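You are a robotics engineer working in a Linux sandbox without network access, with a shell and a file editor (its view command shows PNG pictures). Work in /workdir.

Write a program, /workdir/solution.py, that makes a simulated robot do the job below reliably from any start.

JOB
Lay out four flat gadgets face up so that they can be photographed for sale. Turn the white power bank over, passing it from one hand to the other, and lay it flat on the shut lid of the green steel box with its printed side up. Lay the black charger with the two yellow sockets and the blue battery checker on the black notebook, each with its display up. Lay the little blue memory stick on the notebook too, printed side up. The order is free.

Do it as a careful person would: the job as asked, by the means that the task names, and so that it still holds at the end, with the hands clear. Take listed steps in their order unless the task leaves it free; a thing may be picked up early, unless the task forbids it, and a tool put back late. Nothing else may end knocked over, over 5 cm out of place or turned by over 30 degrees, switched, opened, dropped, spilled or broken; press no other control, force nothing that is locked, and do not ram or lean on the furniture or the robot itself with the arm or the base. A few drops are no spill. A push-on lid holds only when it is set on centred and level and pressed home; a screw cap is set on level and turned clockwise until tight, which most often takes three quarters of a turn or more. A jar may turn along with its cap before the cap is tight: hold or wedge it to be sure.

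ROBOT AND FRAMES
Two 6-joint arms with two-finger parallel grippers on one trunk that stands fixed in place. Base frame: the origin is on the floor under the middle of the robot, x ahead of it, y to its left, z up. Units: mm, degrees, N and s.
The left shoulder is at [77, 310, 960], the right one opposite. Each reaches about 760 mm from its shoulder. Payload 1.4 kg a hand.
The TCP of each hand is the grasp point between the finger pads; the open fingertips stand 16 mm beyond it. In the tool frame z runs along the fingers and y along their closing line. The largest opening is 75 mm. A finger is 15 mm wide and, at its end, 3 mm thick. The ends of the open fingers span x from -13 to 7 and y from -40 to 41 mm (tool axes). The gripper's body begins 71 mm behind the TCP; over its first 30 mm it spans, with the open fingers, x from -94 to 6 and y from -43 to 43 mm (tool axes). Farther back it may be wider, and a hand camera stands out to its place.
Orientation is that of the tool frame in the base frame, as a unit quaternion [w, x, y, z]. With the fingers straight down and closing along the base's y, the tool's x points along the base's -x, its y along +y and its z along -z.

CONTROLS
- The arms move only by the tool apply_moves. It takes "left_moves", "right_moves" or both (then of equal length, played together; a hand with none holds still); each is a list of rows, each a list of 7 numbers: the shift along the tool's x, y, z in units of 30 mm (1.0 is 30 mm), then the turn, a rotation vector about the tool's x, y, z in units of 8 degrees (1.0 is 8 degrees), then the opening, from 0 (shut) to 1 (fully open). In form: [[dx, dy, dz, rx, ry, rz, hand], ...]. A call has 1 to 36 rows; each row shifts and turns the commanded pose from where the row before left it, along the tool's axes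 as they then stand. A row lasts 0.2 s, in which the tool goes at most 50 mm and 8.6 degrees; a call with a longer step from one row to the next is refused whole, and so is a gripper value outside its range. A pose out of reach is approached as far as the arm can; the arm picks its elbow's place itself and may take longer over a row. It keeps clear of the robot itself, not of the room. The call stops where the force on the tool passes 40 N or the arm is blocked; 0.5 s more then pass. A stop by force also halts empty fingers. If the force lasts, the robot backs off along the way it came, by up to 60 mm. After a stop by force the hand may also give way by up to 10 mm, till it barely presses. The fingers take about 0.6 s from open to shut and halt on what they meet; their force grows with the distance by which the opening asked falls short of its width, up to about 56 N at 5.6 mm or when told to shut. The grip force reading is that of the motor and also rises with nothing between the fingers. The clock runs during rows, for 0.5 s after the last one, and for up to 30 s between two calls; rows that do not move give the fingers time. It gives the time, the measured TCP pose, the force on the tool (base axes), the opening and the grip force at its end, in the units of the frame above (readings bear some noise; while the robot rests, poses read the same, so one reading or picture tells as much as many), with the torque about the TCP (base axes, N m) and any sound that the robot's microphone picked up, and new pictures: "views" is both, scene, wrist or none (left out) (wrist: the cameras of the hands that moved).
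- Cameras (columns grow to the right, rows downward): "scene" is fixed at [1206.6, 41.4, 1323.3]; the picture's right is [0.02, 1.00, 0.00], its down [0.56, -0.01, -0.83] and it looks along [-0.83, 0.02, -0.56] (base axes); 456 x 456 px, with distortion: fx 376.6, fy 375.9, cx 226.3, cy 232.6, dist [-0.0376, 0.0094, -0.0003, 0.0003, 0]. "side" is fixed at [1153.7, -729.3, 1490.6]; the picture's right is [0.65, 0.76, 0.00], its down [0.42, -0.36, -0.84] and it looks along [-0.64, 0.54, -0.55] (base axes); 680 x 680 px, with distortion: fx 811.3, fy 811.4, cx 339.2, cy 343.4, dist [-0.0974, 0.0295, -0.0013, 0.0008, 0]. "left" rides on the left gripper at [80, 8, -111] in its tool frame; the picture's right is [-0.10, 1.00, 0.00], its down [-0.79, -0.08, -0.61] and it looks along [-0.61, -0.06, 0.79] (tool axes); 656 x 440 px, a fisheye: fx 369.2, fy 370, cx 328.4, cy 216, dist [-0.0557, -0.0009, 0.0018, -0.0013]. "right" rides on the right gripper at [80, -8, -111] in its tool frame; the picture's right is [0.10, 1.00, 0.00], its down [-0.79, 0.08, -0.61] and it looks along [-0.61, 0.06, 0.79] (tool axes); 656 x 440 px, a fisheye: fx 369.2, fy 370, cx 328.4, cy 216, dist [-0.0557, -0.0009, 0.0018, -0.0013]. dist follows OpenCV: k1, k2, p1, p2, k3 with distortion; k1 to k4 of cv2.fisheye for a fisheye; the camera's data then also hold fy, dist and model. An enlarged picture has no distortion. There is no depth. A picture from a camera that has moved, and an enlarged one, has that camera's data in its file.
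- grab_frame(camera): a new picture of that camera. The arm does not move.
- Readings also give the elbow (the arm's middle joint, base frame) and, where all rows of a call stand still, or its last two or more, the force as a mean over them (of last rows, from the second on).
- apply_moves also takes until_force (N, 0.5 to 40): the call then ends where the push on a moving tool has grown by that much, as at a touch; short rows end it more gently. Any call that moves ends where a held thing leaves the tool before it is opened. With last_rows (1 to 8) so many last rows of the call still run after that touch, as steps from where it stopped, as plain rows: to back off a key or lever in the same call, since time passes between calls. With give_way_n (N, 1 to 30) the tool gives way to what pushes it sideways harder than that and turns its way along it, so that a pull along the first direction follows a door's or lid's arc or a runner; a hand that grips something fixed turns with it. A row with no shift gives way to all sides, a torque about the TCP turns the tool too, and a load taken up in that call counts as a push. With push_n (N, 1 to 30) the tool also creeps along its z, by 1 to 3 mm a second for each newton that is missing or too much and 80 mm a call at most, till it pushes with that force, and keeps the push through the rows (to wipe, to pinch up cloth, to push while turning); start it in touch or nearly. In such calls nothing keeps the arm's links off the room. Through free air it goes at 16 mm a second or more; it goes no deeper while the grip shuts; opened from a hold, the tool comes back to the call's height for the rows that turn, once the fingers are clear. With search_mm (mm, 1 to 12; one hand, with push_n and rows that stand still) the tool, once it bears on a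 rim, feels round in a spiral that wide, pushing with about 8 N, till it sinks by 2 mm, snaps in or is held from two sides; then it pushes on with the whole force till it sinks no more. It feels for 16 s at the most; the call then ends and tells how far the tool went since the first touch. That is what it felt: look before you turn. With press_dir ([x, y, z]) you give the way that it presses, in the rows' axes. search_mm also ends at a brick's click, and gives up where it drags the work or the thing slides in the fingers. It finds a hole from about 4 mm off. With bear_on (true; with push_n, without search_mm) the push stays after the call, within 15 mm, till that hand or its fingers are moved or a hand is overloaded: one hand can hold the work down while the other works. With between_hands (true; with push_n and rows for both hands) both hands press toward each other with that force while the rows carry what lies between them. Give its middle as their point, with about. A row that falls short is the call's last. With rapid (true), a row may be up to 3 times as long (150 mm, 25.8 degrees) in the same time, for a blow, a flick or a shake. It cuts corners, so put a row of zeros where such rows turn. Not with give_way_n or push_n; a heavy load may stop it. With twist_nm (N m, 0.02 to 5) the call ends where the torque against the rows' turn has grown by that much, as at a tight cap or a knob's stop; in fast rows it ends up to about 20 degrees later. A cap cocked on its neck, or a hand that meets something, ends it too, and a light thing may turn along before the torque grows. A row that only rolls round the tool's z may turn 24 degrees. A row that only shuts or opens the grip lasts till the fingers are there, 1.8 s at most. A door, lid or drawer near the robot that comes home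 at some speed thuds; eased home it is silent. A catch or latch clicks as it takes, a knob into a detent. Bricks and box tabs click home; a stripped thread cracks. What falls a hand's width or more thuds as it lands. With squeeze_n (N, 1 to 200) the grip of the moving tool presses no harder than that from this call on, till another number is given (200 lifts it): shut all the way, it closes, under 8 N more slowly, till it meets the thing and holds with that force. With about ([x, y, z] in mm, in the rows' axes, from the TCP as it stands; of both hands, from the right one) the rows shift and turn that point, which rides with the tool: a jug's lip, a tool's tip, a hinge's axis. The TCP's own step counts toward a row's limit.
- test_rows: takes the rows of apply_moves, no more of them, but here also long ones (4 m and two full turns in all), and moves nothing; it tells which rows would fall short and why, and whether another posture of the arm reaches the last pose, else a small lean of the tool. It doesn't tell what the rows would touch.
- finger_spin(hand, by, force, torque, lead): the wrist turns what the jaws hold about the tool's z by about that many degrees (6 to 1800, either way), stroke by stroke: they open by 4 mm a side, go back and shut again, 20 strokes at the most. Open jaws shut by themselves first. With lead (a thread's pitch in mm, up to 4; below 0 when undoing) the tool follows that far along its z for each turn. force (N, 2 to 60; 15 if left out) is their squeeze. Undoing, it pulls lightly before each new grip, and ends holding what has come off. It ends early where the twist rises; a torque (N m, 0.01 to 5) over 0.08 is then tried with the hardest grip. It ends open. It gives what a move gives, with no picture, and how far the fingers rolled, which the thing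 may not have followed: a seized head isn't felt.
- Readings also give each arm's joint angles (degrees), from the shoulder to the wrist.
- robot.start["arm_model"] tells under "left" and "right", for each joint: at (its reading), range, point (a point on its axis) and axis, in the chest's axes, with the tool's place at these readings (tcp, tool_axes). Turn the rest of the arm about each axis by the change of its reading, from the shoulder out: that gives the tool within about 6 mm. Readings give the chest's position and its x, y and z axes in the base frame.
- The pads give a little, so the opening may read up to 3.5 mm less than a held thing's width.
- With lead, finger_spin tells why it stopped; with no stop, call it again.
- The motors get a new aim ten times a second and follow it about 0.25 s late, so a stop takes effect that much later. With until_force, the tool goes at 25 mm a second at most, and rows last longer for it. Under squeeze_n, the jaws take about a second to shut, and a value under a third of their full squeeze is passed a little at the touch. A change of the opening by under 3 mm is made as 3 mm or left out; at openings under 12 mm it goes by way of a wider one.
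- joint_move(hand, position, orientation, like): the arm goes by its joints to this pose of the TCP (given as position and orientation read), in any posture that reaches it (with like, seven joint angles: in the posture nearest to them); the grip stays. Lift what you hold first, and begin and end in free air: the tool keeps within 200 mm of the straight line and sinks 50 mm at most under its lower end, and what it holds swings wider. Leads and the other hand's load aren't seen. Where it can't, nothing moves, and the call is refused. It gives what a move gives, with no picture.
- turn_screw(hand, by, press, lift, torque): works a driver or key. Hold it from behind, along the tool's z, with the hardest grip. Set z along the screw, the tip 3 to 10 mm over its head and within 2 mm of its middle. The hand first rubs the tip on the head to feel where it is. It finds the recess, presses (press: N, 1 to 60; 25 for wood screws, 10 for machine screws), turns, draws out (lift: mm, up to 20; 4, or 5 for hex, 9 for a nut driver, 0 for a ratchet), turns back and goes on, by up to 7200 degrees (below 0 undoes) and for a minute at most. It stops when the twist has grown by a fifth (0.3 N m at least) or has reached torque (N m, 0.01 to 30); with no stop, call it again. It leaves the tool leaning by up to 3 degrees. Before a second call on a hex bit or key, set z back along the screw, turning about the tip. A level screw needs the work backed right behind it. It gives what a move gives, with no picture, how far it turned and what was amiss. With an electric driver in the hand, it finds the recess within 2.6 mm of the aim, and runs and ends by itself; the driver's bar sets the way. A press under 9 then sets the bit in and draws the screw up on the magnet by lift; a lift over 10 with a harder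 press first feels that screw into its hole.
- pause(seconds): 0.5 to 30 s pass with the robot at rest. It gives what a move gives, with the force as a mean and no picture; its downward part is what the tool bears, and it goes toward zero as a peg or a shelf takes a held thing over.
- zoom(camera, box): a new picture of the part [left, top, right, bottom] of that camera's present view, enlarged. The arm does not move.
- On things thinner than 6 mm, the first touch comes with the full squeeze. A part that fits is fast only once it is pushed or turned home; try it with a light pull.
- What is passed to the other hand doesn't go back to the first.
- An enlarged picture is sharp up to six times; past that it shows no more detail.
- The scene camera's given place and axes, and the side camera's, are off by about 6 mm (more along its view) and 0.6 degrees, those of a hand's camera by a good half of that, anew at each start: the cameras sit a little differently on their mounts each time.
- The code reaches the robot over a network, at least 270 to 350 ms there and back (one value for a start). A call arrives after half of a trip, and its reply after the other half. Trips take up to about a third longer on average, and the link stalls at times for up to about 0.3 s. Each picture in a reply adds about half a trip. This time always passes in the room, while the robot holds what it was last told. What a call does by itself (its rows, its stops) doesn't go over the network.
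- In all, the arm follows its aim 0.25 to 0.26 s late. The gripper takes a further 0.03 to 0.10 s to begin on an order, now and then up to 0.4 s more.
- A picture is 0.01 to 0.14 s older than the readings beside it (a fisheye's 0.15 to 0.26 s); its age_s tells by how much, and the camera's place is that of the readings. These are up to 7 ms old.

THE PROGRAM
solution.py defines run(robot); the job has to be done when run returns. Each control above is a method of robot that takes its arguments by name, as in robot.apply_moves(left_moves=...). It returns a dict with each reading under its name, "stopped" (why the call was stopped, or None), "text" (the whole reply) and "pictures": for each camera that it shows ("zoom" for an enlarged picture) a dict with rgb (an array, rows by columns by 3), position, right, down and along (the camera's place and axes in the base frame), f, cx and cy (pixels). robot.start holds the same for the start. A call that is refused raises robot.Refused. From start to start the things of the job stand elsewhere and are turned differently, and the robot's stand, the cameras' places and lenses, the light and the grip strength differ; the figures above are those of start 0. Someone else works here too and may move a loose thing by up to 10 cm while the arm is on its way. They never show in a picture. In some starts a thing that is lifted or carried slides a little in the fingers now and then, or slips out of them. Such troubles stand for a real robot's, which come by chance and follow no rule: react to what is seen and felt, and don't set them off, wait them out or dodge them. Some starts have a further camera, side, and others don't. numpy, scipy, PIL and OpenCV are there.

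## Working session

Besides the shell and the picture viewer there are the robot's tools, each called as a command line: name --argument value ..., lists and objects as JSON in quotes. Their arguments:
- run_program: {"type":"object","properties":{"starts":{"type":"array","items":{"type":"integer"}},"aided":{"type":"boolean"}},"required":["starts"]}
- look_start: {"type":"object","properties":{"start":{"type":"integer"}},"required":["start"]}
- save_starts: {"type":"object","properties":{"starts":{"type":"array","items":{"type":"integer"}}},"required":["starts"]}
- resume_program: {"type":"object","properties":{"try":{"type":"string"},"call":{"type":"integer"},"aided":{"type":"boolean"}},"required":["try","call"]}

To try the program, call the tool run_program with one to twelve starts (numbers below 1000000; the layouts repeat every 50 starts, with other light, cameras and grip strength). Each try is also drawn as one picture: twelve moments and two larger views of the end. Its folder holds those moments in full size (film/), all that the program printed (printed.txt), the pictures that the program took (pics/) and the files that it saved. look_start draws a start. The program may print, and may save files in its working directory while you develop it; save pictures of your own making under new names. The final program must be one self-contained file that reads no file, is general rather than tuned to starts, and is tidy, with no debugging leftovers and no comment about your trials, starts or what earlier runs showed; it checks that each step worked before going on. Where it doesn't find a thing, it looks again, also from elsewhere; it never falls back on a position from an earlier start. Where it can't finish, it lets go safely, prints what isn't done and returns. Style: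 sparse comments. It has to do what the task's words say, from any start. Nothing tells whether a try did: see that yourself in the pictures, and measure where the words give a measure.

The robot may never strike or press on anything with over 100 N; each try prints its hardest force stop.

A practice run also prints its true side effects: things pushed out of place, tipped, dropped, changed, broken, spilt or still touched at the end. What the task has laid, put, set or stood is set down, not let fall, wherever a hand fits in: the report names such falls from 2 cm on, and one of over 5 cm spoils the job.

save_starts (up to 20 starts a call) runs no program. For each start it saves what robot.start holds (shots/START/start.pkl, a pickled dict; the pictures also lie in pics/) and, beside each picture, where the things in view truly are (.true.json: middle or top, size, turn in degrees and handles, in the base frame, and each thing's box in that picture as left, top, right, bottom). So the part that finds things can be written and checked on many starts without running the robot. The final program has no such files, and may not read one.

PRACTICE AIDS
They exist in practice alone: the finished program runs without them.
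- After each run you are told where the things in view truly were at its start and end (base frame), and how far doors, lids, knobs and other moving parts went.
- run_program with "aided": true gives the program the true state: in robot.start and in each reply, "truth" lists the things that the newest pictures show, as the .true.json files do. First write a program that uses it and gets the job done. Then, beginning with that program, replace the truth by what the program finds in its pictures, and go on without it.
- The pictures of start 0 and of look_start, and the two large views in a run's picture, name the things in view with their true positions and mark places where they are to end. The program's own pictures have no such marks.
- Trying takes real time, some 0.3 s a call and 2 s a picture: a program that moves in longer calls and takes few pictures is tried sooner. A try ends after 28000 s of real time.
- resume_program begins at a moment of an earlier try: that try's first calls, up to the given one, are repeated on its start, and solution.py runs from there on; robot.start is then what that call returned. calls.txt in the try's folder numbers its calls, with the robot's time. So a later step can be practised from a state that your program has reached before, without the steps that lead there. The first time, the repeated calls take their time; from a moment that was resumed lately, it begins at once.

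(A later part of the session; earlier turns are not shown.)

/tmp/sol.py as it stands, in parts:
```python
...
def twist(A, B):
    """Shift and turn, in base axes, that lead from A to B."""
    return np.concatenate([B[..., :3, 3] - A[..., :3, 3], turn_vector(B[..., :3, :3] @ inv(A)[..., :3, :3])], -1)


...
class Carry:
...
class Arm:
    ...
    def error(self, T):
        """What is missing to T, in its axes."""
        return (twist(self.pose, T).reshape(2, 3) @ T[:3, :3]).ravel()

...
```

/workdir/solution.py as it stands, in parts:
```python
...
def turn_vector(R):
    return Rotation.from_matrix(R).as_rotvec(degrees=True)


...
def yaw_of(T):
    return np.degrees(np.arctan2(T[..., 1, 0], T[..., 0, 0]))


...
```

```bash
cd /workdir; cat src/d_world.py
```

```text
# ---------------------------------------------------------------- the room and plans in it

SHELF = [(np.eye(4), np.array([-20, -450, 798]), np.array([166, 450, 864])),
         (np.eye(4), np.array([-70, -75, 0]), np.array([75, 75, 800]))]
BOX_FITTINGS = [(np.array([-86, -94, 28]), np.array([-38, -70, 38])), (np.array([-13, -103, 0]), np.array([13, -55, 53]))]
FINGER_BALLS = np.array([[-4, 1.5, 14, 2], [5, 1.5, 13, 2], [4, 3, 0, 3], [-10, 3, 2, 3], [-22, 2, -2, 3],
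                         [3, 5, -15, 5], [-30, 3, -15, 4], [-15, 6, -20, 7], [2, 7, -31, 7], [-42, 3, -31, 4],
                         [-20, 9, -40, 10], [2, 13, -52, 11], [-30, 14, -58, 13], [-62, 9, -58, 10], [-85, 5, -66, 8]])
BODY_BALLS = np.r_[grid((-83, -44, -5), (-32, 0, 32), (-84,), (13,)),
                   [[80, 0, -111, 28], [45, 0, -118, 16], [15, 0, -120, 16], [-44, 0, -125, 38], [-44, 0, -166, 48]]]
TILTS = (-20, -10, 0, 10, 20, 27, 34, 40)
# For each thing: opening to come down with, height of the fingertips over its underside, offsets along it.
GRIPS = {CHARGER: (75, 7, (-10, 0, 10)), CHECKER: (66, 2.5, (-16, 0, 16)), STICK: (34, 1, (-10, 0)),
         BANK: (75, 1.5, (0,))}
RELAY_COST = 4.0


def hand_balls(width):
    return np.concatenate([(FINGER_BALLS + [0, width / 2, 0, 0]) * [1, side, 1, 1] for side in (-1, 1)] + [BODY_BALLS])


def body_balls(kind, T=np.eye(4)):
    low, high = bounds_of(kind)
    points = grid(np.linspace(low[0], high[0], 7), np.linspace(low[1], high[1], 4), (low[2],))
    return np.c_[place(T, points), np.zeros(len(points))]


def tip_drop(tilt):
    t = np.radians(tilt)
    return 16 * np.cos(t) + 5 * np.abs(np.sin(t))


def grasp_on(kind, along, tilt, azimuth=0):
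    """The tool in a thing's axes: across its width, with the pads so far along it."""
    height, tips = kind.size[2], GRIPS[kind][1]
    ahead = along - 3 - np.sin(np.radians(tilt)) * (15 - (height - tips) / 2)
    return flat(0, 0, 0, azimuth) @ tool_frame(stack(ahead, 0, tips + tip_drop(tilt) - height / 2), 0, tilt)


def grasps_of(kind):
    along, tilt, azimuth = grid(GRIPS[kind][2], TILTS, (0, 180)).T
    return grasp_on(kind, along, tilt, azimuth), (np.abs(tilt) / 32) ** 3 + (along / kind.size[0] * 5) ** 2


def over(tool):
    """Where the hand's camera has a good view of what lies under the tool."""
    return shifted(tool, 38 * UP - 22 * tool[..., :3, 2])


def shortfall(value, wanted, scale, least):
    return np.where(value < least, np.inf, (np.maximum(wanted - value, 0) / scale) ** 2)


def reach_cost(hand, tools):
    return shortfall(np.minimum(joint_room(hand, tools), joint_room(hand, shifted(tools, 30 * UP))), 9, 4, 3)


class World:
    """Where the things lie, and what else stands on the table."""

    def __init__(self):
        self.poses, self.clutter, self.edge = {}, [], WORK_LOW[0]

    def top_of(self, kind):
        return self.poses[kind][2, 3] + kind.size[2] / 2

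    def solids(self, skip=()):
        for kind, T in self.poses.items():
            if kind not in skip:
                yield (T, *bounds_of(kind))
                if kind is BOX:
                    yield from ((T, *fitting) for fitting in BOX_FITTINGS)

    def silhouettes(self, margin, skip=()):
        return [place(T, grid(*zip(low - margin, high + margin))) for T, low, high in self.solids(skip)]

    def inset(self, kind, T, support):
        """How far inside the support's edges a thing lies; below 0 it overhangs."""
        points = np.abs(corners_of(kind, inv(self.poses[support]) @ T)[..., :2])
        return (np.array(support.size[:2]) / 2 - points).min((-1, -2))

    def lies_on(self, kind, support, inset=0.0):
        if kind not in self.poses or support not in self.poses:
            return False
        T = self.poses[kind]
        return abs(T[2, 3] - kind.size[2] / 2 - self.top_of(support)) < 5 and self.inset(kind, T, support) >= inset

    def map_clutter(self, view):
        """Whatever hides the mat and is no known thing may stand up to 45 mm high."""
        mat = view.tones["mat"] > 0.4
        rows = (mat * view.seen).sum(1) / (view.seen.sum(1) + 100)
        self.edge = view.low[0] + np.argmax(np.cumsum(0.5 * np.percentile(rows, 70) - rows)[:350]) + 4
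        known = view.shadow(self.silhouettes(7))
        X, Y = np.meshgrid(*(np.arange(a, b, 3.0) for a, b in zip(WORK_LOW, WORK_HIGH)), indexing="ij")
        pixels = view.pixels(stack(X, Y, TABLE))
        blocked = (X > self.edge + 8) & (sample(known, pixels) == 0) & (sample(view.seen, pixels) > 0.5)
        self.clutter = []
        for height in (2, 20, 42):
            blocked &= sample(mat.astype(np.uint8), view.pixels(stack(X, Y, TABLE + 0.9 * height))) == 0
            solid = cv2.morphologyEx(blocked.astype(np.uint8), cv2.MORPH_OPEN, disc(2))
            gaps = cv2.distanceTransform(1 - solid, cv2.DIST_L2, 5) - cv2.distanceTransform(solid, cv2.DIST_L2, 5)
            self.clutter.append((TABLE + height + 3, 500 - 3 * np.minimum(gaps, 100)))

    def clearances(self, frames, balls, skip=()):
        """Least gaps from balls that ride on the frames to known solids and to clutter."""
        points, radii = place(frames, balls[:, :3]).astype(np.float32), balls[:, 3]
        known = np.where(radii > 12, points[..., 2] - TABLE, 500)
        for T, low, high in [*self.solids(skip), *SHELF]:
            beyond = np.abs((points - T[:3, 3]) @ T[:3, :3] - (low + high) / 2) - (high - low) / 2
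            known = np.minimum(known, np.linalg.norm(np.maximum(beyond, 0), axis=-1) + np.minimum(beyond.max(-1), 0))
        loose = np.full(known.shape, 500.0)
        for top, nearness in self.clutter:
            aside, above = 500 - sample(nearness, ((points[..., :2] - WORK_LOW) / 3)[..., ::-1]), points[..., 2] - top
            loose = np.minimum(loose, np.hypot(np.maximum(aside, 0), np.maximum(above, 0))
                               + np.minimum(np.maximum(aside, above), 0))
        return (known - radii).min(-1), (loose - radii).min(-1)

    def crowding(self, frames, balls, skip=()):
        known, loose = self.clearances(frames, balls, skip)
        return shortfall(known, 12, 5, 2.5) + shortfall(loose, 8, 8, -14)

    def visit_cost(self, hand, tools, width, skip):
        """Cost of bringing the open hand down to each of the poses."""
        cost = reach_cost(hand, tools) + shortfall(joint_room(hand, over(tools)), 0, 1, 1)
        good = np.isfinite(cost)
        if good.any():
            balls = hand_balls(width)
            cost[good] += np.maximum(self.crowding(tools[good], balls, skip), self.crowding(over(tools[good]), balls, skip))
        return cost

    def pick_cost(self, hand, kind, T, grasps, ignore=()):
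        under = [s for s in (NOTEBOOK, BOX) if s in self.poses and np.all(T[..., 2, 3] > self.top_of(s))]
        return self.visit_cost(hand, T @ grasps, GRIPS[kind][0], (kind, *under, *ignore))

    def spot_cost(self, kind, poses):
        """Cost of a thing lying at each of the poses on the table."""
        inside = corners_of(kind, poses)[..., 0].min(-1) - self.edge
        balls = body_balls(kind) + [0, 0, 1, 0]
        known, loose = self.clearances(poses, balls, (kind,))
        return shortfall(inside, 15, 10, 0) + shortfall(np.minimum(known, loose), 22, 10, 9)


@dataclass
class Carry:
    cost: float
    kind: Kind
    hand: str
    grasp: np.ndarray
    target: np.ndarray
    support: Kind = None


def slots_of(world, kind):
    """Poses square to the notebook, in its axes, and the cost of their nearness to its edges."""
    x, y, yaw = grid(spread(100, 7), spread(70, 7), (0, 90, 180, 270)).T
    local = flat(x, y, (NOTEBOOK.size[2] + kind.size[2]) / 2, yaw)
    cost = shortfall(world.inset(kind, world.poses[NOTEBOOK] @ local, NOTEBOOK), 17, 7, 6)
    return local[np.isfinite(cost)], cost[np.isfinite(cost)]


def spacing_cost(earlier, first, later, second):
    """Cost of each pair of slots, by the room that the later thing and the fingers beside it are left."""
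    a, b = corners_of(earlier, first)[:, None, :, :2], corners_of(later, second)[None, :, :, :2]
    gaps = np.maximum(a.min(2) - b.max(2), b.min(2) - a.max(2))
    sideways = np.abs(second[:, :2, 1]) > 0.5
    return shortfall((gaps - np.where(sideways, 13 + earlier.size[2] / 5, 6)).max(-1), 9, 6, 0).astype(np.float32)


def plan_gadget(world, remaining):
    """The next carry toward the best layout of the remaining gadgets, or None."""
    notebook, options = world.poses[NOTEBOOK], {}
    laid = [k for k in GADGETS if k in world.poses and k not in remaining]
    for kind in remaining:
        slots, cost = slots_of(world, kind)
        for other in laid:
            cost = cost + spacing_cost(other, (inv(notebook) @ world.poses[other])[None], kind, slots)[0]
        slots, cost = slots[np.isfinite(cost)], cost[np.isfinite(cost)]
        if len(slots) == 0:
            continue
        grasps, own = grasps_of(kind)
        placing = np.array([reach_cost(hand, (notebook @ slots)[:, None] @ grasps) + own + cost[:, None] for hand in SIDE])
        hoped = np.array([world.pick_cost(hand, kind, world.poses[kind], grasps, remaining) for hand in SIDE])
        total = (placing + np.minimum(hoped, RELAY_COST + 1)[:, None]).min((0, 2))
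        keep = np.argsort(total)[:600]
        options[kind] = slots[keep], placing[:, keep], total[keep].astype(np.float32)
    plans = []
    for kind, (slots, placing, _) in options.items():
        others = sorted((k for k in options if k is not kind), key=lambda k: k.size[2])
        after = [options[k][2] + spacing_cost(kind, slots, k, options[k][0]) for k in others]
        if len(others) == 2:
            pairs = spacing_cost(others[0], options[others[0]][0], others[1], options[others[1]][0])
            rest = np.array([(pairs[np.isfinite(a)] + b + a[np.isfinite(a), None]).min(initial=60) for a, b in zip(*after)])
        else:
            rest = after[0].min(1, initial=30) if others else np.zeros(len(slots))
        plans += carries_to(world, kind, notebook @ slots, placing + rest[:, None])
    return min(plans, key=lambda plan: plan.cost, default=None)


def carries_to(world, kind, targets, placing):
    """Carries to targets on the notebook, straight or by way of the table; placing is by hand, target and grasp."""
    grasps, _ = grasps_of(kind)
    picking = np.array([world.pick_cost(hand, kind, world.poses[kind], grasps) for hand in SIDE])
    plans = []
    for straight in (True, False):
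        total = placing + picking[:, None] * 1.0 if straight else placing + RELAY_COST
        order = np.argsort(total, axis=None)[:400]
        hands, slots, grips = np.unravel_index(order, total.shape)
        cost = total.ravel()[order] + world.crowding(targets[slots] @ grasps[grips], hand_balls(GRIPS[kind][0]),
                                                     (kind, NOTEBOOK))
        i = cost.argmin()
        if np.isfinite(cost[i]):
            plan = Carry(cost[i], kind, list(SIDE)[hands[i]], grasps[grips[i]], targets[slots[i]], NOTEBOOK)
            if not straight:
                if plans and plans[0].cost < plan.cost + 0.5:
                    break
                plan = plan_relay(world, plan, picking)
            plans += [plan] if plan else []
    return plans


def plan_relay(world, final, picking):
    """A carry to a free spot on the table from where the final carry can start."""
    kind = final.kind
    x, y, azimuth = grid(np.arange(270, 560, 15), np.arange(-420, 160, 15), spread(80, 20)).T
    spots = flat(x, y, TABLE + kind.size[2] / 2, azimuth - yaw_of(final.grasp) + 180)
    spots = spots[np.isfinite(reach_cost(final.hand, spots @ final.grasp))]
    cost = world.spot_cost(kind, spots) + distance(spots, world.poses[kind]) / 400 + distance(spots, final.target) / 400
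    spots, cost = spots[np.isfinite(cost)], cost[np.isfinite(cost)]
    cost += 2 * world.pick_cost(final.hand, kind, spots, final.grasp)
    keep = np.argsort(cost)[:60]
    grasps, own = grasps_of(kind)
    total = np.array([world.pick_cost(hand, kind, spots[keep, None], grasps) + own + pick + cost[keep, None]
                      if np.isfinite(pick).any() else np.full((len(keep), len(own)), np.inf)
                      for hand, pick in zip(SIDE, picking)])
    if not np.isfinite(total).any():
        return None
    hand, spot, grip = np.unravel_index(total.argmin(), total.shape)
    return Carry(final.cost + total.min(), kind, list(SIDE)[hand], grasps[grip], spots[keep[spot]])


def plan_slide(world, kind, hands, pick_cost):
    """Hand, pose of two fingertips on a thing's top, and the shift to where pick_cost is low; or None."""
    T, balls = world.poses[kind], body_balls(kind) + [0, 0, 1, 0]
    shifts = np.c_[grid(spread(150, 10), spread(150, 10)), np.zeros(31 * 31)]
    shifts = shifts[np.linalg.norm(shifts, axis=1) > 15]
    cost = world.spot_cost(kind, shifted(T, shifts)) + np.linalg.norm(shifts, axis=1) / 50
    shifts, cost = shifts[np.isfinite(cost)], cost[np.isfinite(cost)]
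    if len(shifts) == 0:
        return None
    parts = np.linspace(0, 1, 9)[:, None, None]
    gaps = np.minimum(*world.clearances(shifted(T, parts * shifts), balls, (kind,)))
    cost += pick_cost(shifted(T, shifts)) + shortfall((gaps[1:] - np.minimum(gaps[0], 8) + 1).min(0), 2, 2, -3)
    keep = np.argsort(cost)[:12]
    azimuth, tilt = grid(spread(105, 15), (-10, 0, 10, 20, 27, 34, 40)).T
    ahead = 15 * np.sin(np.radians(tilt))[:, None] * about(2, azimuth)[:, :, 0]
    presses = tool_frame(T[:3, 3] - ahead + UP * (kind.size[2] / 2 + tip_drop(tilt))[:, None], azimuth, tilt)
    tools = shifted(presses, parts[::4, ..., None] * shifts[keep, None])
    total = np.array([world.visit_cost(hand, tools, press_width(kind), (kind,)).max(0) for hand in hands])
    total += cost[keep, None] + (np.abs(tilt) / 32) ** 3
    if not np.isfinite(total).any():
        return None
    hand, shift, press = np.unravel_index(total.argmin(), total.shape)
    return hands[hand], presses[press], shifts[keep[shift]]


def press_width(kind):
    return 0.5 * kind.size[1]


TURNED = frame(about(0, 180))


def plan_pass(world, kind, giving, taking):
    """Pose of a thing on its long edge, low over the table, where both hands can hold it."""
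    x, y, z, yaw, pitch, roll = grid(np.arange(320, 521, 40), np.arange(-100, 61, 40), np.arange(830, 1001, 20),
                                     spread(15, 15), spread(30, 15), (80, 90, 100)).T
    poses = frame(about(2, yaw) @ about(1, pitch) @ about(0, roll), stack(x, y, z))
    cost = (z - TABLE) / 40 + np.abs(x - world.edge - 110) / 60 + (yaw / 30) ** 2 + (pitch / 30) ** 2 + ((roll - 90) / 20) ** 2
    for hand, grasp in (("right", giving), ("left", taking)):
        for back in (0, 80):
            cost += shortfall(joint_room(hand, poses @ grasp @ frame(p=-back * UP)), 14, 5, 5)
    keep = np.argsort(cost)[:1500]
    poses, cost = poses[keep], cost[keep]
    for grasp, back in itertools.product((giving, taking), (0, 80)):
        tools = poses @ grasp @ frame(p=-back * UP)
        cost += shortfall(np.minimum(*world.clearances(tools, hand_balls(75), (kind,))), 35, 10, 15)
    return poses[cost.argmin()] if np.isfinite(cost.min()) else None
```

```bash
cd /workdir; cat src/e_arm.py; cat src/f_job.py
```

```text
# ---------------------------------------------------------------- arms

FRICTION = np.array([0.12, 0.48, 0.22, 0.26, 0.28, 0.22])
ERROR_SPREAD = np.array([1.5] * 6 + [0.4] * 3 + [10, 10, 2])
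OPEN = 75.0


class Setback(Exception):
    """A step that didn't work; the job looks again and goes on from what it sees."""


class Link:
    """The robot, with its latest readings."""

    def __init__(self, robot):
        self.robot, self.reply = robot, robot.start

    def play(self, **moves):
        self.reply = self.robot.apply_moves(**moves)
        return self.reply["stopped"]

    def grab(self, camera):
        return self.robot.grab_frame(camera=camera)["pictures"][camera]

    def zoom(self, boxes):
        return stitch([self.robot.zoom(camera="scene", box=box)["pictures"]["zoom"] for box in boxes])


class Arm:
    """Moves a hand to true poses: it learns the joints' errors from its camera and allows for their friction."""

    def __init__(self, link, hand):
        self.link, self.hand = link, hand
        self.command, self.grip = read_pose(link.reply, hand), 1.0
        self.drag, self.bias = np.zeros(6), np.zeros(6)
        self.errors, self.looks, self.anchor, self.residue = np.zeros(12), [], np.eye(4), np.zeros(6)
        self.shots, self.mount = [], camera_mount(hand)
        self.load = None

    @property
    def width(self):
        return self.link.reply[self.hand + "_grip_width"]

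    @property
    def joints(self):
        return joints_of(self.hand, read_pose(self.link.reply, self.hand))

    @property
    def pose(self):
        return self.true_pose(self.joints)

    def modelled(self, q, errors):
        return shifted(tool_of(self.hand, q + errors[:6]) @ frame(turn(errors[6:9])), errors[9:])

    def local(self, T):
        return self.residue * np.exp(-(distance(T, self.anchor) / 120) ** 2)[..., None]

    def true_pose(self, q):
        T = self.modelled(q, self.errors)
        return twisted(T, self.local(T))

    def joints_for(self, T):
        T = shifted(twisted(T, -self.local(T)), -self.errors[9:]) @ frame(turn(-self.errors[6:9]))
        return joints_of(self.hand, T) - self.errors[:6]

    @property
    def registered(self):
        return any(weights[0] > 0 for _, _, weights in self.looks)

    def learn(self, q, tool, registered):
        """Takes in a seen pose of the tool; its x and y count only where a known thing gave them."""
        self.looks.append((q, tool, np.array([registered / 1.5] * 2 + [1] + [6] * 3)))
        joints, tools, weights = map(np.array, zip(*self.looks))

        def misfit(errors):
            return np.r_[(twist(self.modelled(joints, errors), tools) * weights).ravel(), errors / ERROR_SPREAD]

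        self.errors = least_squares(misfit, self.errors, loss="soft_l1", f_scale=2, max_nfev=20).x
        self.anchor = self.modelled(q, self.errors)
        self.residue = twist(self.anchor, tool) * (weights[-1] > 0)

    def snapshot(self):
        """A picture with the hand masked out, the joints that it was taken at, and its camera's likely pose."""
        picture = self.link.grab(self.hand)
        if self.load is None and self.width > OPEN - 2 and len(self.shots) < 5:
            self.shots.append((picture, self.width))
            mount, self.mount = self.mount, fit_mount(self.hand, self.shots)
            self.looks = [(q, tool @ mount @ inv(self.mount), weights) for q, tool, weights in self.looks]
        q = joints_of(self.hand, camera_of(picture) @ inv(camera_mount(self.hand)))
        held = None if self.load is None else corners_of(self.load[0], inv(self.load[1]), 3)
        return mask_hand(picture, self.mount, self.width, held), q, self.true_pose(q) @ self.mount

    def look(self):
        """A picture, its joints, and its camera's pose as the mat gives it (None where it doesn't)."""
        picture, q, camera = self.snapshot()
        level = level_camera(picture, camera)
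        if level is not None and self.looks and np.abs(twist(camera, level) / [1, 1, 8, 2, 2, 2]).max() > 1:
            level = None
        return picture, q, camera, level

    def send(self, rows):
        for i in range(0, len(rows), 36):
            stopped = self.link.play(**{self.hand + "_moves": rows[i:i + 36]})
            if stopped:
                self.command, self.bias = read_pose(self.link.reply, self.hand), np.zeros(6)
                raise Setback(f"the {self.hand} arm was stopped: {stopped}")

    def follow(self, q, speed):
        """Plays a densely sampled path of joint readings, easing in and out, at up to speed mm a row."""
        steps = twist(tool_of(self.hand, q[:-1]), tool_of(self.hand, q[1:]))
        length = np.r_[0, np.cumsum(np.maximum(np.linalg.norm(steps[:, :3], axis=1) / speed,
                                               np.linalg.norm(steps[:, 3:], axis=1) / min(6.5, speed / 3)) + 1e-6)]
        pace = np.minimum(1, np.arange(1, np.ceil(length[-1]) + 3) / 3)
        marks = np.r_[0, np.cumsum(np.minimum(pace, pace[::-1]))]
        q = np.stack([np.interp(marks / marks[-1] * length[-1], length, column) for column in q.T], -1)
        start = joints_of(self.hand, self.command)
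        aims, offset = [start], start - q[0] - self.bias - FRICTION * self.drag
        for before, now, share in zip(q, q[1:], np.linspace(1, 0, len(q))[1:]):
            self.drag = np.clip(self.drag + (now - before) / 0.15, -1, 1)
            aims.append(now + self.bias + FRICTION * self.drag + share * offset)
        poses = np.concatenate([self.command[None], tool_of(self.hand, np.array(aims[1:]))])
        halves = [between(a, b, np.linspace(0, 1, 2 + int(np.abs(twist(a, b) / [28, 28, 28, 4.9, 4.9, 4.9]).max() > 1
                                                           and np.linalg.norm(twist(a, b)[3:]) > 8))[1:])
                  for a, b in zip(poses, poses[1:])]
        self.command = poses[-1]
        self.send(rows_between(np.concatenate([poses[:1], *halves]), self.grip))

    def line(self, T, speed=12, start=None):
        self.follow(self.joints_for(between(self.pose if start is None else start, T, np.linspace(0, 1, 12))), speed)

    def error(self, T):
        """What is missing to T, in its axes."""
        return (twist(self.pose, T).reshape(2, 3) @ T[:3, :3]).ravel()

    def trim(self, T, tolerance=(3, 2.5, 3, 1.5, 1.5, 1.5), tries=4):
        """Small steps in free air until the tool is at T."""
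        for _ in range(tries):
            if np.all(np.abs(self.error(T)) < tolerance):
                return True
            self.bias += np.clip(0.6 * (self.joints_for(T) - self.joints), -1.5, 1.5)
            self.line(T)
        return bool(np.all(np.abs(self.error(T)) < tolerance))

    def go(self, T, speed=12, **options):
        self.line(T, speed)
        return self.trim(T, **options)

    def set_width(self, width):
        self.grip = float(np.clip(width / OPEN, 0, 1))
        self.send([[0, 0, 0, 0, 0, 0, self.grip]] * 3)

    def travel(self, world, T, width=None):
        """Goes to T over whatever lies between, no higher than needed."""
        if width is not None:
            self.grip = width / OPEN
        balls, skip = hand_balls(OPEN), ()
        if self.load:
            balls, skip = np.r_[balls, body_balls(self.load[0], inv(self.load[1]))], (self.load[0],)
        start, s, best = self.pose, np.linspace(0, 1, 30)[:, None], None
        for height, straight in itertools.product(np.arange(740, 1041, 12), (True, False)):
            a, b = (shifted(P, UP * max(0, height - P[2, 3])) for P in (start, T))
            across = tool_of(self.hand, joints_of(self.hand, a) * (1 - s) + joints_of(self.hand, b) * s)
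            if straight:
                across[:, :3, 3] = a[:3, 3] * (1 - s) + b[:3, 3] * s
            path = np.concatenate([between(start, a, s[::6, 0]), across, between(b, T, s[::6, 0]), T[None]])
            q, room = self.joints_for(path), joint_room(self.hand, path)
            if room.min() < min(1, room[0], room[-1]) - 0.1 or np.abs(np.diff(q, axis=0)).max() > 25:
                continue
            gaps = np.minimum(*world.clearances(across, balls, skip))
            spare = (gaps - np.minimum(18, np.minimum(gaps[0] + 150 * s[:, 0], gaps[-1] + 150 * s[::-1, 0]))).min()
            spare = min(spare, gaps.min() - 8)
            if best is None or spare > best[0] + 1:
                best = spare, q
            if spare > -0.5:
                break
        if best is None or best[0] < -12:
            raise Setback(f"the {self.hand} hand has no clear way")
        self.follow(best[1], 22 if self.load else 36)

    def touch_down(self, T, lag, speed=4):
        """Lowers the tool to T and on until it is held up by so many millimetres; gives the aim that it is left at."""
        aim, start = shifted(T, -lag * UP), None
        for _ in range(5):
            self.line(aim, speed, start)
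            held = self.pose[2, 3] - aim[2, 3]
            if held > 0.75 * lag:
                return aim
            start, aim = aim, shifted(aim, -max(3, lag - held) * UP)
        raise Setback("nothing was felt under the hand")


# ---------------------------------------------------------------- the job

class Job:
    def __init__(self, robot):
        self.link, self.world = Link(robot), World()
        self.arms = {hand: Arm(self.link, hand) for hand in SIDE}
        scene = robot.start["pictures"]["scene"]
        self.scene, self.boxes, self.scene_camera = scene, zoom_boxes(scene), None
        self.passed = False

    # ---- looking

    def park(self):
        for hand, arm in sorted(self.arms.items(), key=lambda item: item[1].pose[2, 3]):
            rest = tool_frame([225, 300 * SIDE[hand], 975], 0, 8)
            if distance(arm.pose, rest) > 30:
                arm.travel(self.world, rest, OPEN)
                if len(arm.shots) < 3:
                    self.calibrate(arm)

    def calibrate(self, arm):
        picture, q, camera, level = arm.look()
        if level is not None:
            arm.learn(q, level @ inv(arm.mount), False)
        return picture, camera if level is None else level

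    def scene_view(self, boxes):
        picture = self.link.zoom(boxes)
        if self.scene_camera is None:
            self.scene_camera = level_camera(picture, camera_of(self.scene))
        camera = camera_of(self.scene) if self.scene_camera is None else self.scene_camera
        return View(picture, camera, WORK_LOW - [60, 0], WORK_HIGH, 1.0)

    def locate(self, view, kind, hint):
        """A thing's pose in the view, on whatever it lies, or None."""
        world = self.world
        seen = view.seen * (1 - view.shadow(world.silhouettes(1, (NOTEBOOK, kind))))
        if hint is not None:
            T, fit = settle(view, seen, kind, hint, 9, 9)
            if fit > LEAST_FIT[kind] + 0.1:
                return T
        supports = [s for s in (NOTEBOOK, BOX) if s in world.poses and kind not in (NOTEBOOK, BOX)]
        found = []
        for support in [None] + supports:
            shown = view.seen if support is BOX else seen
            if support is BOX and kind is not BANK:
                continue
            for T, fit in candidates(view, shown, kind, world.top_of(support) if support else TABLE):
                under = [s for s in supports if np.all(np.abs((inv(world.poses[s]) @ T)[:2, 3]) < np.array(s.size[:2]) / 2)]
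                if kind is STICK and support is None:
                    rim, out = outline(kind, T, view.eye, 4)
                    fit *= min(1.0, 0.45 + float(mean_at(view, seen, view.tones["mat"], rim + 9 * out, 0.6)))
                if under == ([support] if support else []) and fit > LEAST_FIT[kind]:
                    found.append((fit + 0.1 * bool(support), T))
        T = max(found, key=lambda item: item[0])[1] if found else None
        return T @ flat(0, 0, 0, 180) if kind is BOX and found and T[0, 0] < 0 else T

    def survey(self):
        """Finds everything anew, with the hands out of the way; what the scene camera misses, they look for."""
        self.park()
        view, world = self.scene_view(self.boxes), self.world
        hints, world.poses = world.poses, {}
        kinds = (BOX, NOTEBOOK, BANK, CHECKER, CHARGER, STICK)
        for kind in kinds:
            self.note(view, kind, hints.get(kind))
        world.map_clutter(view)
        self.view = view
        for hand, x, y, azimuth in (("right", 400, -290, 0), ("right", 440, -120, 20), ("left", 420, 130, -20),
                                    ("right", 310, -200, 70), ("left", 420, 260, 0)):
            if len(world.poses) == len(kinds):
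                break
            arm = self.arms[hand]
            arm.travel(world, tool_frame([x, y, 900], azimuth, 5), OPEN)
            close = View(*self.calibrate(arm), WORK_LOW - [60, 0], WORK_HIGH, 1.0)
            for kind in kinds:
                if kind not in world.poses:
                    self.note(close, kind, hints.get(kind))
            self.park()

    def note(self, view, kind, hint):
        T = self.locate(view, kind, hint)
        if T is not None:
            self.world.poses[kind] = T

    def sight(self, arm, kind):
        """Measures a thing from close by; gives how far it lies from where it was thought."""
        expected = self.world.poses[kind]
        picture, q, camera, level = arm.look()
        camera = camera if level is None else level
        view = View(picture, camera, expected[:2, 3] - 170, expected[:2, 3] + 170, 0.5)
        seen = view.seen * (1 - view.shadow(self.world.silhouettes(1, (NOTEBOOK, BOX, kind))))
        T, fit = settle(view, seen, kind, expected, 12 if arm.registered else 28, 6)
        if fit < 0.75 * LEAST_FIT[kind]:
            raise Setback(f"the {kind.name} isn't where it was")
        T = T if (inv(expected) @ T)[0, 0] > 0 else T @ flat(0, 0, 0, 180)
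        change = twist(T, expected)
        unmoved = abs(change[5]) < 3.5 and (not arm.registered or np.linalg.norm(change[:2]) < 7)
        if level is not None:
            shift = change[:3] * [1, 1, 0] * unmoved
            arm.learn(q, shifted(level, shift) @ inv(arm.mount), unmoved)
            T = arm.true_pose(q) @ arm.mount @ inv(level) @ T
        self.world.poses[kind] = flat(*T[:2, 3], expected[2, 3], yaw_of(T))
        return distance(T, expected)

    def recheck(self, arm, support):
        """Looks whether the notebook or box is still in its place; gives the motion that it made."""
        world, old = self.world, self.world.poses[support]
        size, limit = self.boxes[0][2] - self.boxes[0][0], np.array(self.scene["rgb"].shape[1::-1])
        middle = project(self.scene, place(inv(camera_of(self.scene)), old[None, :3, 3]))[0][0]
        corner = np.clip(middle - size / 2, 0, limit - size).astype(int)
        for boxes, reach, swing in (([[*corner.tolist(), *(corner + size).tolist()]], 8, 4), (self.boxes, 110, 30)):
            view = self.scene_view(boxes)
            balls = hand_balls(arm.width)
            hand = (place(arm.pose, balls[:, :3])[:, None] + balls[:, 3:, None] * grid(*[(-1, 1)] * 3)).reshape(-1, 3)
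            hidden = [hand, corners_of(arm.load[0], arm.pose @ inv(arm.load[1]), 5)]
            seen = view.seen * (1 - view.shadow(hidden + world.silhouettes(2, (NOTEBOOK, BOX, arm.load[0]))))
            T, fit = settle(view, seen, support, old, reach, swing)
            if fit > 0.6:
                T = T if (inv(old) @ T)[0, 0] > 0 else T @ flat(0, 0, 0, 180)
                if distance(T, old) < 4 and abs(twist(T, old)[5]) < 2:
                    break
                for kind in [k for k in world.poses if world.lies_on(k, support, -20)] + [support]:
                    world.poses[kind] = T @ inv(old) @ world.poses[kind]
                break
        return world.poses[support] @ inv(old)

    # ---- handling

    def approach(self, arm, kind, grasp, width, tolerance):
        """Brings the fingertips to just above a thing, by sight; gives the pose that they are to go down to."""
        world = self.world
        arm.travel(world, over(world.poses[kind] @ grasp), width)
        if self.sight(arm, kind) > 10 and not np.isfinite(
                world.visit_cost(arm.hand, (world.poses[kind] @ grasp)[None], width, (kind, NOTEBOOK, BOX))[0]):
            raise Setback(f"the {kind.name} was moved")
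        rise = max(0, kind.size[2] / 2 - grasp[2, 3] + 16) + 7
        for attempt in range(4):
            above = shifted(world.poses[kind] @ grasp, rise * UP)
            if attempt and np.all(np.abs(arm.error(above)) < 1.3 * np.array(tolerance)):
                break
            arm.go(above, tolerance=tolerance)
            self.sight(arm, kind)
        return world.poses[kind] @ grasp

    def pick(self, arm, kind, grasp):
        width = GRIPS[kind][0]
        tolerance = (3, min(2.5, (width - kind.size[1]) / 7), 3, 1.2, 1.2, 1.2)
        for _ in range(3):
            target = self.approach(arm, kind, grasp, width, tolerance)
            arm.line(target, 5)
            if arm.pose[2, 3] - target[2, 3] < 6:
                break
            arm.line(shifted(target, 35 * UP))
        else:
            raise Setback(f"the fingers don't get round the {kind.name}")
        if arm.pose[2, 3] - target[2, 3] > 1.2:
            arm.line(shifted(target, (target[2, 3] - arm.pose[2, 3]) * UP), 4, target)
        arm.set_width(0)
        if not self.holds(arm, kind):
            arm.set_width(width)
            raise Setback(f"the grip on the {kind.name} missed")
        held = inv(self.world.poses[kind]) @ arm.pose
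        arm.load = kind, frame(grasp[:3, :3], held[:3, 3] * [1, 0, 1])
        arm.go(shifted(arm.pose, 22 * UP), 6, tolerance=(5, 5, 5, 3, 3, 3), tries=1)
        self.check_load(arm)

    @staticmethod
    def holds(arm, kind):
        return -5 < arm.width - kind.size[1] < 6.5

    def check_load(self, arm):
        if not self.holds(arm, arm.load[0]):
            raise Setback(f"the {arm.load[0].name} slipped out")

    def lay(self, arm, target, support):
        """Carries the load to the target pose, sets it down and draws the open hand away."""
        world, (kind, grasp) = self.world, arm.load
        arm.travel(world, shifted(target @ grasp, 28 * UP))
        self.check_load(arm)
        if support:
            motion = self.recheck(arm, support)
            if not np.allclose(motion, np.eye(4), atol=0.01):
                target = motion @ target
                if not np.isfinite(world.pick_cost(arm.hand, kind, target[None], grasp)[0]):
                    raise Setback(f"the {support.name} was moved")
                arm.travel(world, shifted(target @ grasp, 28 * UP))
        self.calibrate(arm)
        arm.go(shifted(target @ grasp, 9 * UP), 8, tolerance=(2, 2, 2, 1, 1, 1))
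        self.check_load(arm)
        aim = arm.touch_down(target @ grasp, 4)
        world.poses[kind] = target
        self.let_go(arm, aim)

    def let_go(self, arm, aim):
        arm.set_width(GRIPS[arm.load[0]][0])
        arm.load, arm.bias = None, np.zeros(6)
        arm.line(shifted(aim, 45 * UP), 9, aim)

    def carry(self, plan):
        arm = self.arms[plan.hand]
        self.pick(arm, plan.kind, plan.grasp)
        self.lay(arm, plan.target, plan.support)

    def slide(self, kind, hand, press, shift):
        """Draws a thing along the table with two fingertips on its top."""
        arm, world = self.arms[hand], self.world
        target = self.approach(arm, kind, inv(world.poses[kind]) @ press, press_width(kind), (3, 3, 3, 1.5, 1.5, 1.5))
        aim = arm.touch_down(target, 14 if kind is BANK else 8)
        start, step = arm.pose, shift
        for _ in range(3):
            arm.line(shifted(aim, step), 6, aim)
            aim, step = shifted(aim, step), (start[:3, 3] + shift - arm.pose[:3, 3]) * [1, 1, 0]
            if np.linalg.norm(step) < 6 or np.linalg.norm(aim[:2, 3] - arm.pose[:2, 3]) > 35:
                break
        world.poses[kind] = shifted(world.poses[kind], (arm.pose - start)[:3, 3] * [1, 1, 0])
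        rest = frame(target[:3, :3], arm.pose[:3, 3])
        arm.line(rest, 6, aim)
        arm.line(shifted(rest, 35 * UP), 9, rest)

    def pass_over(self, kind):
        """The right hand holds the thing out on edge, and the left takes it from its other face."""
        right, left = self.arms["right"], self.arms["left"]
        giving = right.load[1]
        facing = flat(0, 0, 0, 0 if giving[0, 0] < 0 else 180)
        giving, taking = facing @ giving, TURNED @ grasp_on(kind, 0.14 * kind.size[0], 25)
        meeting = plan_pass(self.world, kind, giving, taking)
        if meeting is None:
            raise Setback("there is no room to pass it")
        right.travel(self.world, meeting @ giving)
        right.trim(meeting @ giving, (5, 5, 5, 2, 2, 2), 2)
        self.check_load(right)
        T = right.pose @ inv(giving)
        left.travel(self.world, T @ taking @ frame(p=(-10, 0, -85)), OPEN)
        T = self.sight_held(left, kind, T, 6)
        near, tolerance = shifted(taking, -(kind.size[2] + 8) * UP), np.array([3, 1, 2.5, 1.2, 1.2, 1.2])
        left.go(T @ shifted(near, -22 * UP), tries=1)
        T = self.sight_held(left, kind, T, 3)
        for _ in range(4):
            left.go(T @ near, 8, tolerance=tolerance)
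            T = self.sight_held(left, kind, T, 2)
            if np.all(np.abs(left.error(T @ near)) < 1.3 * tolerance):
                break
        self.check_load(right)
        left.line(T @ taking, 5)
        left.set_width(0)
        if not self.holds(left, kind):
            raise Setback("the left hand missed its grip")
        left.load = kind, TURNED @ frame(taking[:3, :3], (inv(T) @ left.pose)[:3, 3] * [1, 0, 1])
        right.set_width(OPEN)
        right.load, right.bias, self.passed = None, np.zeros(6), True
        right.line(shifted(right.pose, T[:3, 2] * 35 - right.pose[:3, 2] * 40), 9)
        self.check_load(left)
        right.travel(self.world, tool_frame([225, -300, 975], 0, 8))

    def sight_held(self, arm, kind, T, doubt):
        """The pose of a thing in the other hand, near T, from this hand's camera."""
        picture, q, camera = arm.snapshot()
        face = T @ TURNED
        view = View(picture, inv(face) @ camera, (-110, -70), (110, 70), 0.5, kind.size[2] / 2)
        local, support = snap(view, view.seen, kind, np.eye(4), (doubt, doubt, doubt, doubt / 2, doubt / 2, doubt / 2),
                              (2 * doubt, doubt, 2, 1.5))
        return face @ local @ TURNED

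    # ---- steps

    def gadget_step(self, remaining):
        world = self.world
        plan = plan_gadget(world, remaining)
        if plan:
            return self.carry(plan)
        for kind in remaining:
            grasps, own = grasps_of(kind)
            slide = plan_slide(world, kind, list(SIDE), lambda poses: np.min(
                [world.pick_cost(hand, kind, poses[:, None], grasps) + own for hand in SIDE], (0, 2)))
            if slide:
                return self.slide(kind, *slide)
        raise Setback("no gadget can be taken up")

    def bank_step(self):
        world = self.world
        along, tilt, azimuth = grid((-0.15 * BANK.size[0],), (10, 20, 27, 34), (0, 180)).T
        grasps, own = grasp_on(BANK, along, tilt, azimuth), ((tilt - 22) / 15) ** 2
        cost = world.pick_cost("right", BANK, world.poses[BANK], grasps) + own
        if cost.min() > 2.5:
            slide = plan_slide(world, BANK, ["right"],
                               lambda poses: 3 * (world.pick_cost("right", BANK, poses[:, None], grasps) + own).min(1))
            if slide:
                return self.slide(BANK, *slide)
            if not np.isfinite(cost.min()):
                raise Setback("the right hand can't get at the power bank")
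        self.pick(self.arms["right"], BANK, grasps[cost.argmin()])
        self.pass_over(BANK)
        self.lay(self.arms["left"], world.poses[BOX] @ frame(p=(0, 5, (BOX.size[2] + BANK.size[2]) / 2 + 1)), BOX)

    def recover(self):
        for arm in self.arms.values():
            arm.set_width(OPEN)
            arm.load, arm.bias = None, np.zeros(6)
            arm.line(shifted(arm.pose, 30 * UP))

    def run(self):
        for _ in range(14):
            try:
                self.survey()
                world = self.world
                remaining = [k for k in GADGETS if k in world.poses and not world.lies_on(k, NOTEBOOK)]
                if remaining:
                    self.gadget_step(remaining)
                elif not world.lies_on(BANK, BOX):
                    self.bank_step()
                else:
                    return
            except Setback as setback:
                print("Setback:", setback)
                self.recover()


def run(robot):
    Job(robot).run()
```

```bash
cd /workdir; cat dev/lib.py; ls dev; ls runs; cat runs/004_start0/calls.txt | head -20
```

```text
import glob,json,pickle,time,sys,os
src=''.join(open(f).read() for f in sorted(glob.glob('/workdir/src/[a-y]_*.py')))
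open('/tmp/sol.py','w').write(src); sys.path.insert(0,'/tmp')
from sol import *
import sol
from geo import truth,start,load,save
np.set_printoptions(precision=2,suppress=True,linewidth=220)
SS=[0,3,5,10,11,12,13,15,17,20,26,27]
NAMES={CHARGER:'black dual charger',CHECKER:'blue battery checker',STICK:'usb stick',BANK:'power bank',NOTEBOOK:'notebook',BOX:'green steel battery box'}
def truepose(th,k):
    t=th[NAMES[k]]; return flat(*t['centre'],t['yaw']+(90 if k in(BANK,NOTEBOOK) else 0))@frame(p={STICK:(-6,0,0),NOTEBOOK:(0,-3.5,0),BOX:(0,7,0)}.get(k,(0,0,0)))
def survey(s):
    f=f'/tmp/sv{s}.pkl'
    if not os.path.exists(f):
        t=[load(f[:-4]) for f in sorted(glob.glob(f'/workdir/runs/005_start{s}/pics/*_zoom.png'))]; p=stitch(t); pickle.dump((p,level_camera(p,camera_of(t[0]))),open(f,'wb'))
    return pickle.load(open(f,'rb'))
def draw(im,view,k,T,col=(255,0,0)):
    rim,_=outline(k,T,view.eye,4)
    for u in view.pixels(rim): cv2.circle(im,(int(round(u[0])),int(round(u[1]))),0,col,-1)
    u=view.pixels(place(T,np.array([[0,0,k.size[2]/2],[k.size[0]/2,0,k.size[2]/2]]))).round().astype(int); cv2.line(im,tuple(u[0].tolist()),tuple(u[1].tolist()),col,1)
def g3(a): return np.repeat((np.clip(a,0,1)*255).astype(np.uint8)[...,None],3,2)
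def regsurvey(s):
    p,cam=survey(s); v=View(p,cam,WORK_LOW-[60,0],WORK_HIGH,1); G=truepose(truth(s),BANK); T=max(candidates(v,v.seen,BANK),key=lambda c:c[1])[0]
    cam=shifted(cam,np.r_[(G-T)[:2,3],0]); return p,cam
def sheet(ims,n):
    ims=ims+[ims[0]*0]*(-len(ims)%n); return np.vstack([np.hstack(ims[i:i+n]) for i in range(0,len(ims),n)])
base.py
exp.py
geo.py
lib.py
mat.py
mk.sh
p1.py
t1.py
t2.py
t3.py
t4.py
t5.py
t6.py
t7.py
t8.py
t9.py
v1.py
v2.py
v3.py
v4.py
v5.py
v6.py
v7.py
v8.py
003_start0
004_start0
005_start0
005_start10
005_start11
005_start12
005_start13
005_start15
005_start17
005_start20
005_start26
005_start27
005_start3
005_start5
006_start0
006_start3
006_start5
007_start10
007_start13
007_start3
1 1.9 s apply_moves
2 2.9 s apply_moves
3 3.2 s grab_frame
4 4.8 s apply_moves
5 5.8 s apply_moves
6 6.1 s grab_frame
7 7.4 s apply_moves
8 7.8 s zoom
9 9.2 s apply_moves
10 9.6 s zoom
11 11.0 s apply_moves
12 11.4 s zoom
13 13.0 s apply_moves
14 13.4 s zoom
15 15.2 s apply_moves
16 16.1 s apply_moves
17 16.4 s grab_frame
18 17.1 s zoom
19 17.5 s zoom
20 18.7 s apply_moves
```

```bash
cd /workdir; cat > dev/z_log.py <<'EOF'


# ======== DEV LOGGING (not part of the final file)
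import time as _time, traceback as _tb, pickle as _pk
np.set_printoptions(precision=1, suppress=True, linewidth=200)
_LOG = open("log.txt", "w"); _DEPTH = [0]; _STATE = {"n": 0, "t": 0}
def _fmt(a):
    if isinstance(a, Kind): return a.name
    if isinstance(a, Arm): return a.hand
    if isinstance(a, Carry): return f"Carry({a.kind.name},{a.hand},cost {a.cost:.1f},to {_fmt(a.target)},grasp {_fmt(a.grasp)},{_fmt(a.support)})"
    if isinstance(a, np.ndarray) and a.shape == (4, 4):
        if a[2, 2] < -0.5 and abs(a[2,1])<0.3:
            return f"<{a[0,3]:.1f} {a[1,3]:.1f} {a[2,3]:.1f} az{np.degrees(np.arctan2(-a[0,1],a[1,1])):.1f} t{np.degrees(np.arcsin(a[2,0])):.1f} r{np.degrees(np.arcsin(a[2,1])):.1f}>"
        if a[2, 2] > 0.999: return f"[{a[0,3]:.1f} {a[1,3]:.1f} {a[2,3]:.1f} y{yaw_of(a):.1f}]"
        return f"({a[:3,3]} {turn_vector(a[:3,:3])})"
    if isinstance(a, np.ndarray): return str(a) if a.size < 14 else f"arr{a.shape}"
    if isinstance(a, (float, np.floating)): return f"{a:.2f}"
    if isinstance(a, (tuple, list)): return "(" + ", ".join(_fmt(x) for x in a[:6]) + ")"
    if isinstance(a, (int, str, bool, type(None), np.bool_)): return str(a)
    return "."
def _log(*a):
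    _LOG.write(f"{_STATE['n']:4d} {_STATE['t']:6.1f} " + "  " * _DEPTH[0] + " ".join(x if isinstance(x, str) else _fmt(x) for x in a) + "\n"); _LOG.flush()
def _wrap(owner, name, after=None, enter=True):
    get = (lambda: owner[name]) if isinstance(owner, dict) else (lambda: getattr(owner, name))
    try: f = get()
    except (KeyError, AttributeError): return
    def g(*a, **k):
        args = ", ".join(s for s in map(_fmt, a) if s != ".")
        if enter: _log(f"{name}({args})")
        _DEPTH[0] += 1
        try: r = f(*a, **k)
        except Exception as e:
            _log(f"!! {name}: {type(e).__name__} {e}"); raise
        finally: _DEPTH[0] -= 1
        extra = after(r, *a) if after else None
        if not enter: _log(f"{name}({args}) -> {_fmt(r)} {extra or ''}")
        elif r is not None or extra: _log(f"  <- {_fmt(r)} {extra or ''}")
        return r
    if isinstance(owner, dict): owner[name] = g
    else: setattr(owner, name, g)
class _Robot:
    def __init__(s, r): s.r, s.start, s.Refused = r, r.start, r.Refused
    def __getattr__(s, name):
        def call(**k):
            out = getattr(s.r, name)(**k); _STATE["n"] += 1; _STATE["t"] = out.get("time", _STATE["t"])
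            if out.get("truth"): _STATE["truth"] = out["truth"]
            if out.get("stopped"): _log("STOPPED", str(out["stopped"]))
            if out.get("sound"): _log("SOUND", str(out["sound"]))
            return out
        return call
def _arm(r, s, *a): return f"at {_fmt(s.pose)} w{s.width:.1f} F{np.array(s.link.reply[s.hand+'_force'])}"
def _world(r, s, *a):
    return "\n" + "\n".join(f"             {k.name} {_fmt(T)}" for k, T in s.world.poses.items()) + f" edge {s.world.edge}"
for _n in "park approach pick lay let_go carry slide pass_over gadget_step bank_step recover recheck sight_held set_aside put_back".split(): _wrap(Job, _n)
_wrap(Job, "survey", _world)
_wrap(Job, "sight", lambda r, s, arm, kind, *a: f"{_fmt(s.world.poses[kind])} hand {_fmt(arm.pose)} res {arm.residue}")
_wrap(Job, "calibrate", lambda r, s, arm: f"err {arm.errors} res {arm.residue}", False)
for _n in "line set_width".split(): _wrap(Arm, _n, _arm, False)
_wrap(Arm, "travel", _arm); _wrap(Arm, "touch_down", _arm); _wrap(Arm, "trim", lambda r, s, T, *a: f"{s.error(T)}", False)
_wrap(Arm, "look", lambda r, s: "NO LEVEL" if r[3] is None else f"dlevel {twist(r[2], r[3])}", False)
for _n in "plan_gadget plan_slide plan_pass settle".split(): _wrap(globals(), _n, None, False)
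_run = run
def run(robot):
    t = _time.process_time()
    try: _run(_Robot(robot))
    except Exception:
        _log(_tb.format_exc()); print(_tb.format_exc()[-600:])
    _log(f"cpu {_time.process_time() - t:.0f}")
    print(f"calls {_STATE['n']} t {_STATE['t']:.0f}")
EOF
cat > dev/mk.sh <<'EOF'
#!/bin/bash
cd /workdir; cat src/[a-f]_*.py > solution.py; [ "$1" = final ] || cat dev/z_log.py >> solution.py
python3 -c "import ast;ast.parse(open('solution.py').read())" && python3 -m pyflakes solution.py 2>/dev/null; wc -l solution.py
EOF
chmod +x dev/mk.sh; cp solution.py dev/collect.py; dev/mk.sh
```

```text
1476 solution.py
```

run_program --starts '[0]'

```text
start 0: the program ran to its end; ended at 392 s after 302 calls; force stops 0; side effects: none; picture: runs/008_start0/film.png
truly, at the start (base frame, mm): power bank middle [479.0, 92.0, 728.0], turned 87.0 degrees; battery box lid middle [469.0, 248.0, 792.0], turned to -0.0 degrees (shut 0.0, open 105.0); black dual charger middle [397.0, -281.0, 736.0], turned 29.0 degrees; notebook middle [583.0, -80.0, 726.0], turned -98.0 degrees; blue battery checker middle [376.0, 11.0, 729.0], turned 127.0 degrees; usb stick middle [508.0, -292.0, 724.0], turned -22.0 degrees; dual charger current roller middle [424.0, -251.0, 751.0], turned to -0.0 degrees (shut 0.0, open 360.0); dual charger power inlet middle [400.0, -246.0, 734.0], slid to -0.0 (shut 0.0, open 0.0); dual charger start key middle [433.0, -268.0, 753.0], slid to -0.0 (shut 0.0, open 2.0); dual charger store key middle [437.0, -276.0, 753.0], slid to -0.0 (shut 0.0, open 2.0); dual charger left socket middle [399.0, -314.0, 734.0], slid to -0.0 (shut 0.0, open 0.0); lid middle [635.0, 630.0, 930.0], turned -90.0 degrees; dual charger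 right socket middle [423.0, -300.0, 734.0], slid to -0.0 (shut 0.0, open 0.0); mug middle [635.0, 510.0, 767.0], turned 30.0 degrees; green steel battery box middle [470.0, 244.0, 757.0], turned 0.0 degrees; water bottle middle [635.0, 630.0, 826.0], turned -90.0 degrees
truly, at the end (base frame, mm): power bank middle [479.0, 92.0, 728.0], turned 87.0 degrees; battery box lid middle [469.0, 248.0, 792.0], turned to -0.0 degrees (shut 0.0, open 105.0); black dual charger middle [382.0, -259.0, 736.0], turned 32.0 degrees; notebook middle [583.0, -80.0, 726.0], turned -98.0 degrees; blue battery checker middle [531.0, -62.0, 742.0], turned -98.0 degrees; usb stick middle [520.0, -124.0, 737.0], turned -9.0 degrees; dual charger start key middle [417.0, -244.0, 754.0], slid to -0.0 (shut 0.0, open 2.0); dual charger current roller middle [407.0, -227.0, 751.0], turned to -0.0 degrees (shut 0.0, open 360.0); dual charger store key middle [422.0, -252.0, 754.0], slid to -0.0 (shut 0.0, open 2.0); dual charger right socket middle [409.0, -277.0, 734.0], slid to -0.0 (shut 0.0, open 0.0); dual charger power inlet middle [383.0, -224.0, 734.0], slid to -0.0 (shut 0.0, open 0.0); dual charger left socket middle [385.0, -292.0, 734.0], slid to -0.0 (shut 0.0, open 0.0); battery checker socket middle [507.0, -58.0, 742.0], slid to -0.0 (shut 0.0, open 0.0); steel parts dish middle [655.0, -285.0, 741.0], turned -90.0 degrees; kitchen scale middle [430.0, -550.0, 729.0], turned -90.0 degrees; hex key middle [650.0, -430.0, 722.0], turned 0.0 degrees
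truly, parts that move: battery box lid turns from 0 (shut) to 105 (open) degrees: -0 at the start, -0 to -0 on the way, -0 at the end; dual charger current roller turns from 0 (shut) to 360 (open) degrees: -0 at the start, -0 to -0 on the way, -0 at the end; dual charger power inlet slides from 0 (shut) to 0 (open) mm: -0 at the start, -0 to 0.3 on the way, -0 at the end; dual charger start key slides from 0 (shut) to 2 (open) mm: -0 at the start, -0 to -0 on the way, -0 at the end; dual charger store key slides from 0 (shut) to 2 (open) mm: -0 at the start, -0 to -0 on the way, -0 at the end; dual charger left socket slides from 0 (shut) to 0 (open) mm: -0 at the start, -0 to -0 on the way, -0 at the end; dual charger right socket slides from 0 (shut) to 0 (open) mm: -0 at the start, -0 to 0.3 on the way, -0 at the end; battery box catch turns from 0 (shut) to 90 (open) degrees: 0 at the start, 0 to 0 on the way, 0 at the end
Setback: the grip on the charger missed
Setback: the grip on the charger missed
Setback: the grip on the charger missed
Setback: the grip on the charger missed
Setback: the grip on the charger missed
Setback: the grip on the charger missed
Setback: the grip on the charger missed
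Setback: the grip on the charger missed
Setback: the grip on the charger missed
Setback: the grip on the charger missed
Setback: the grip on the charger missed
Setback: the grip on the charger missed
calls 302 t 392
```

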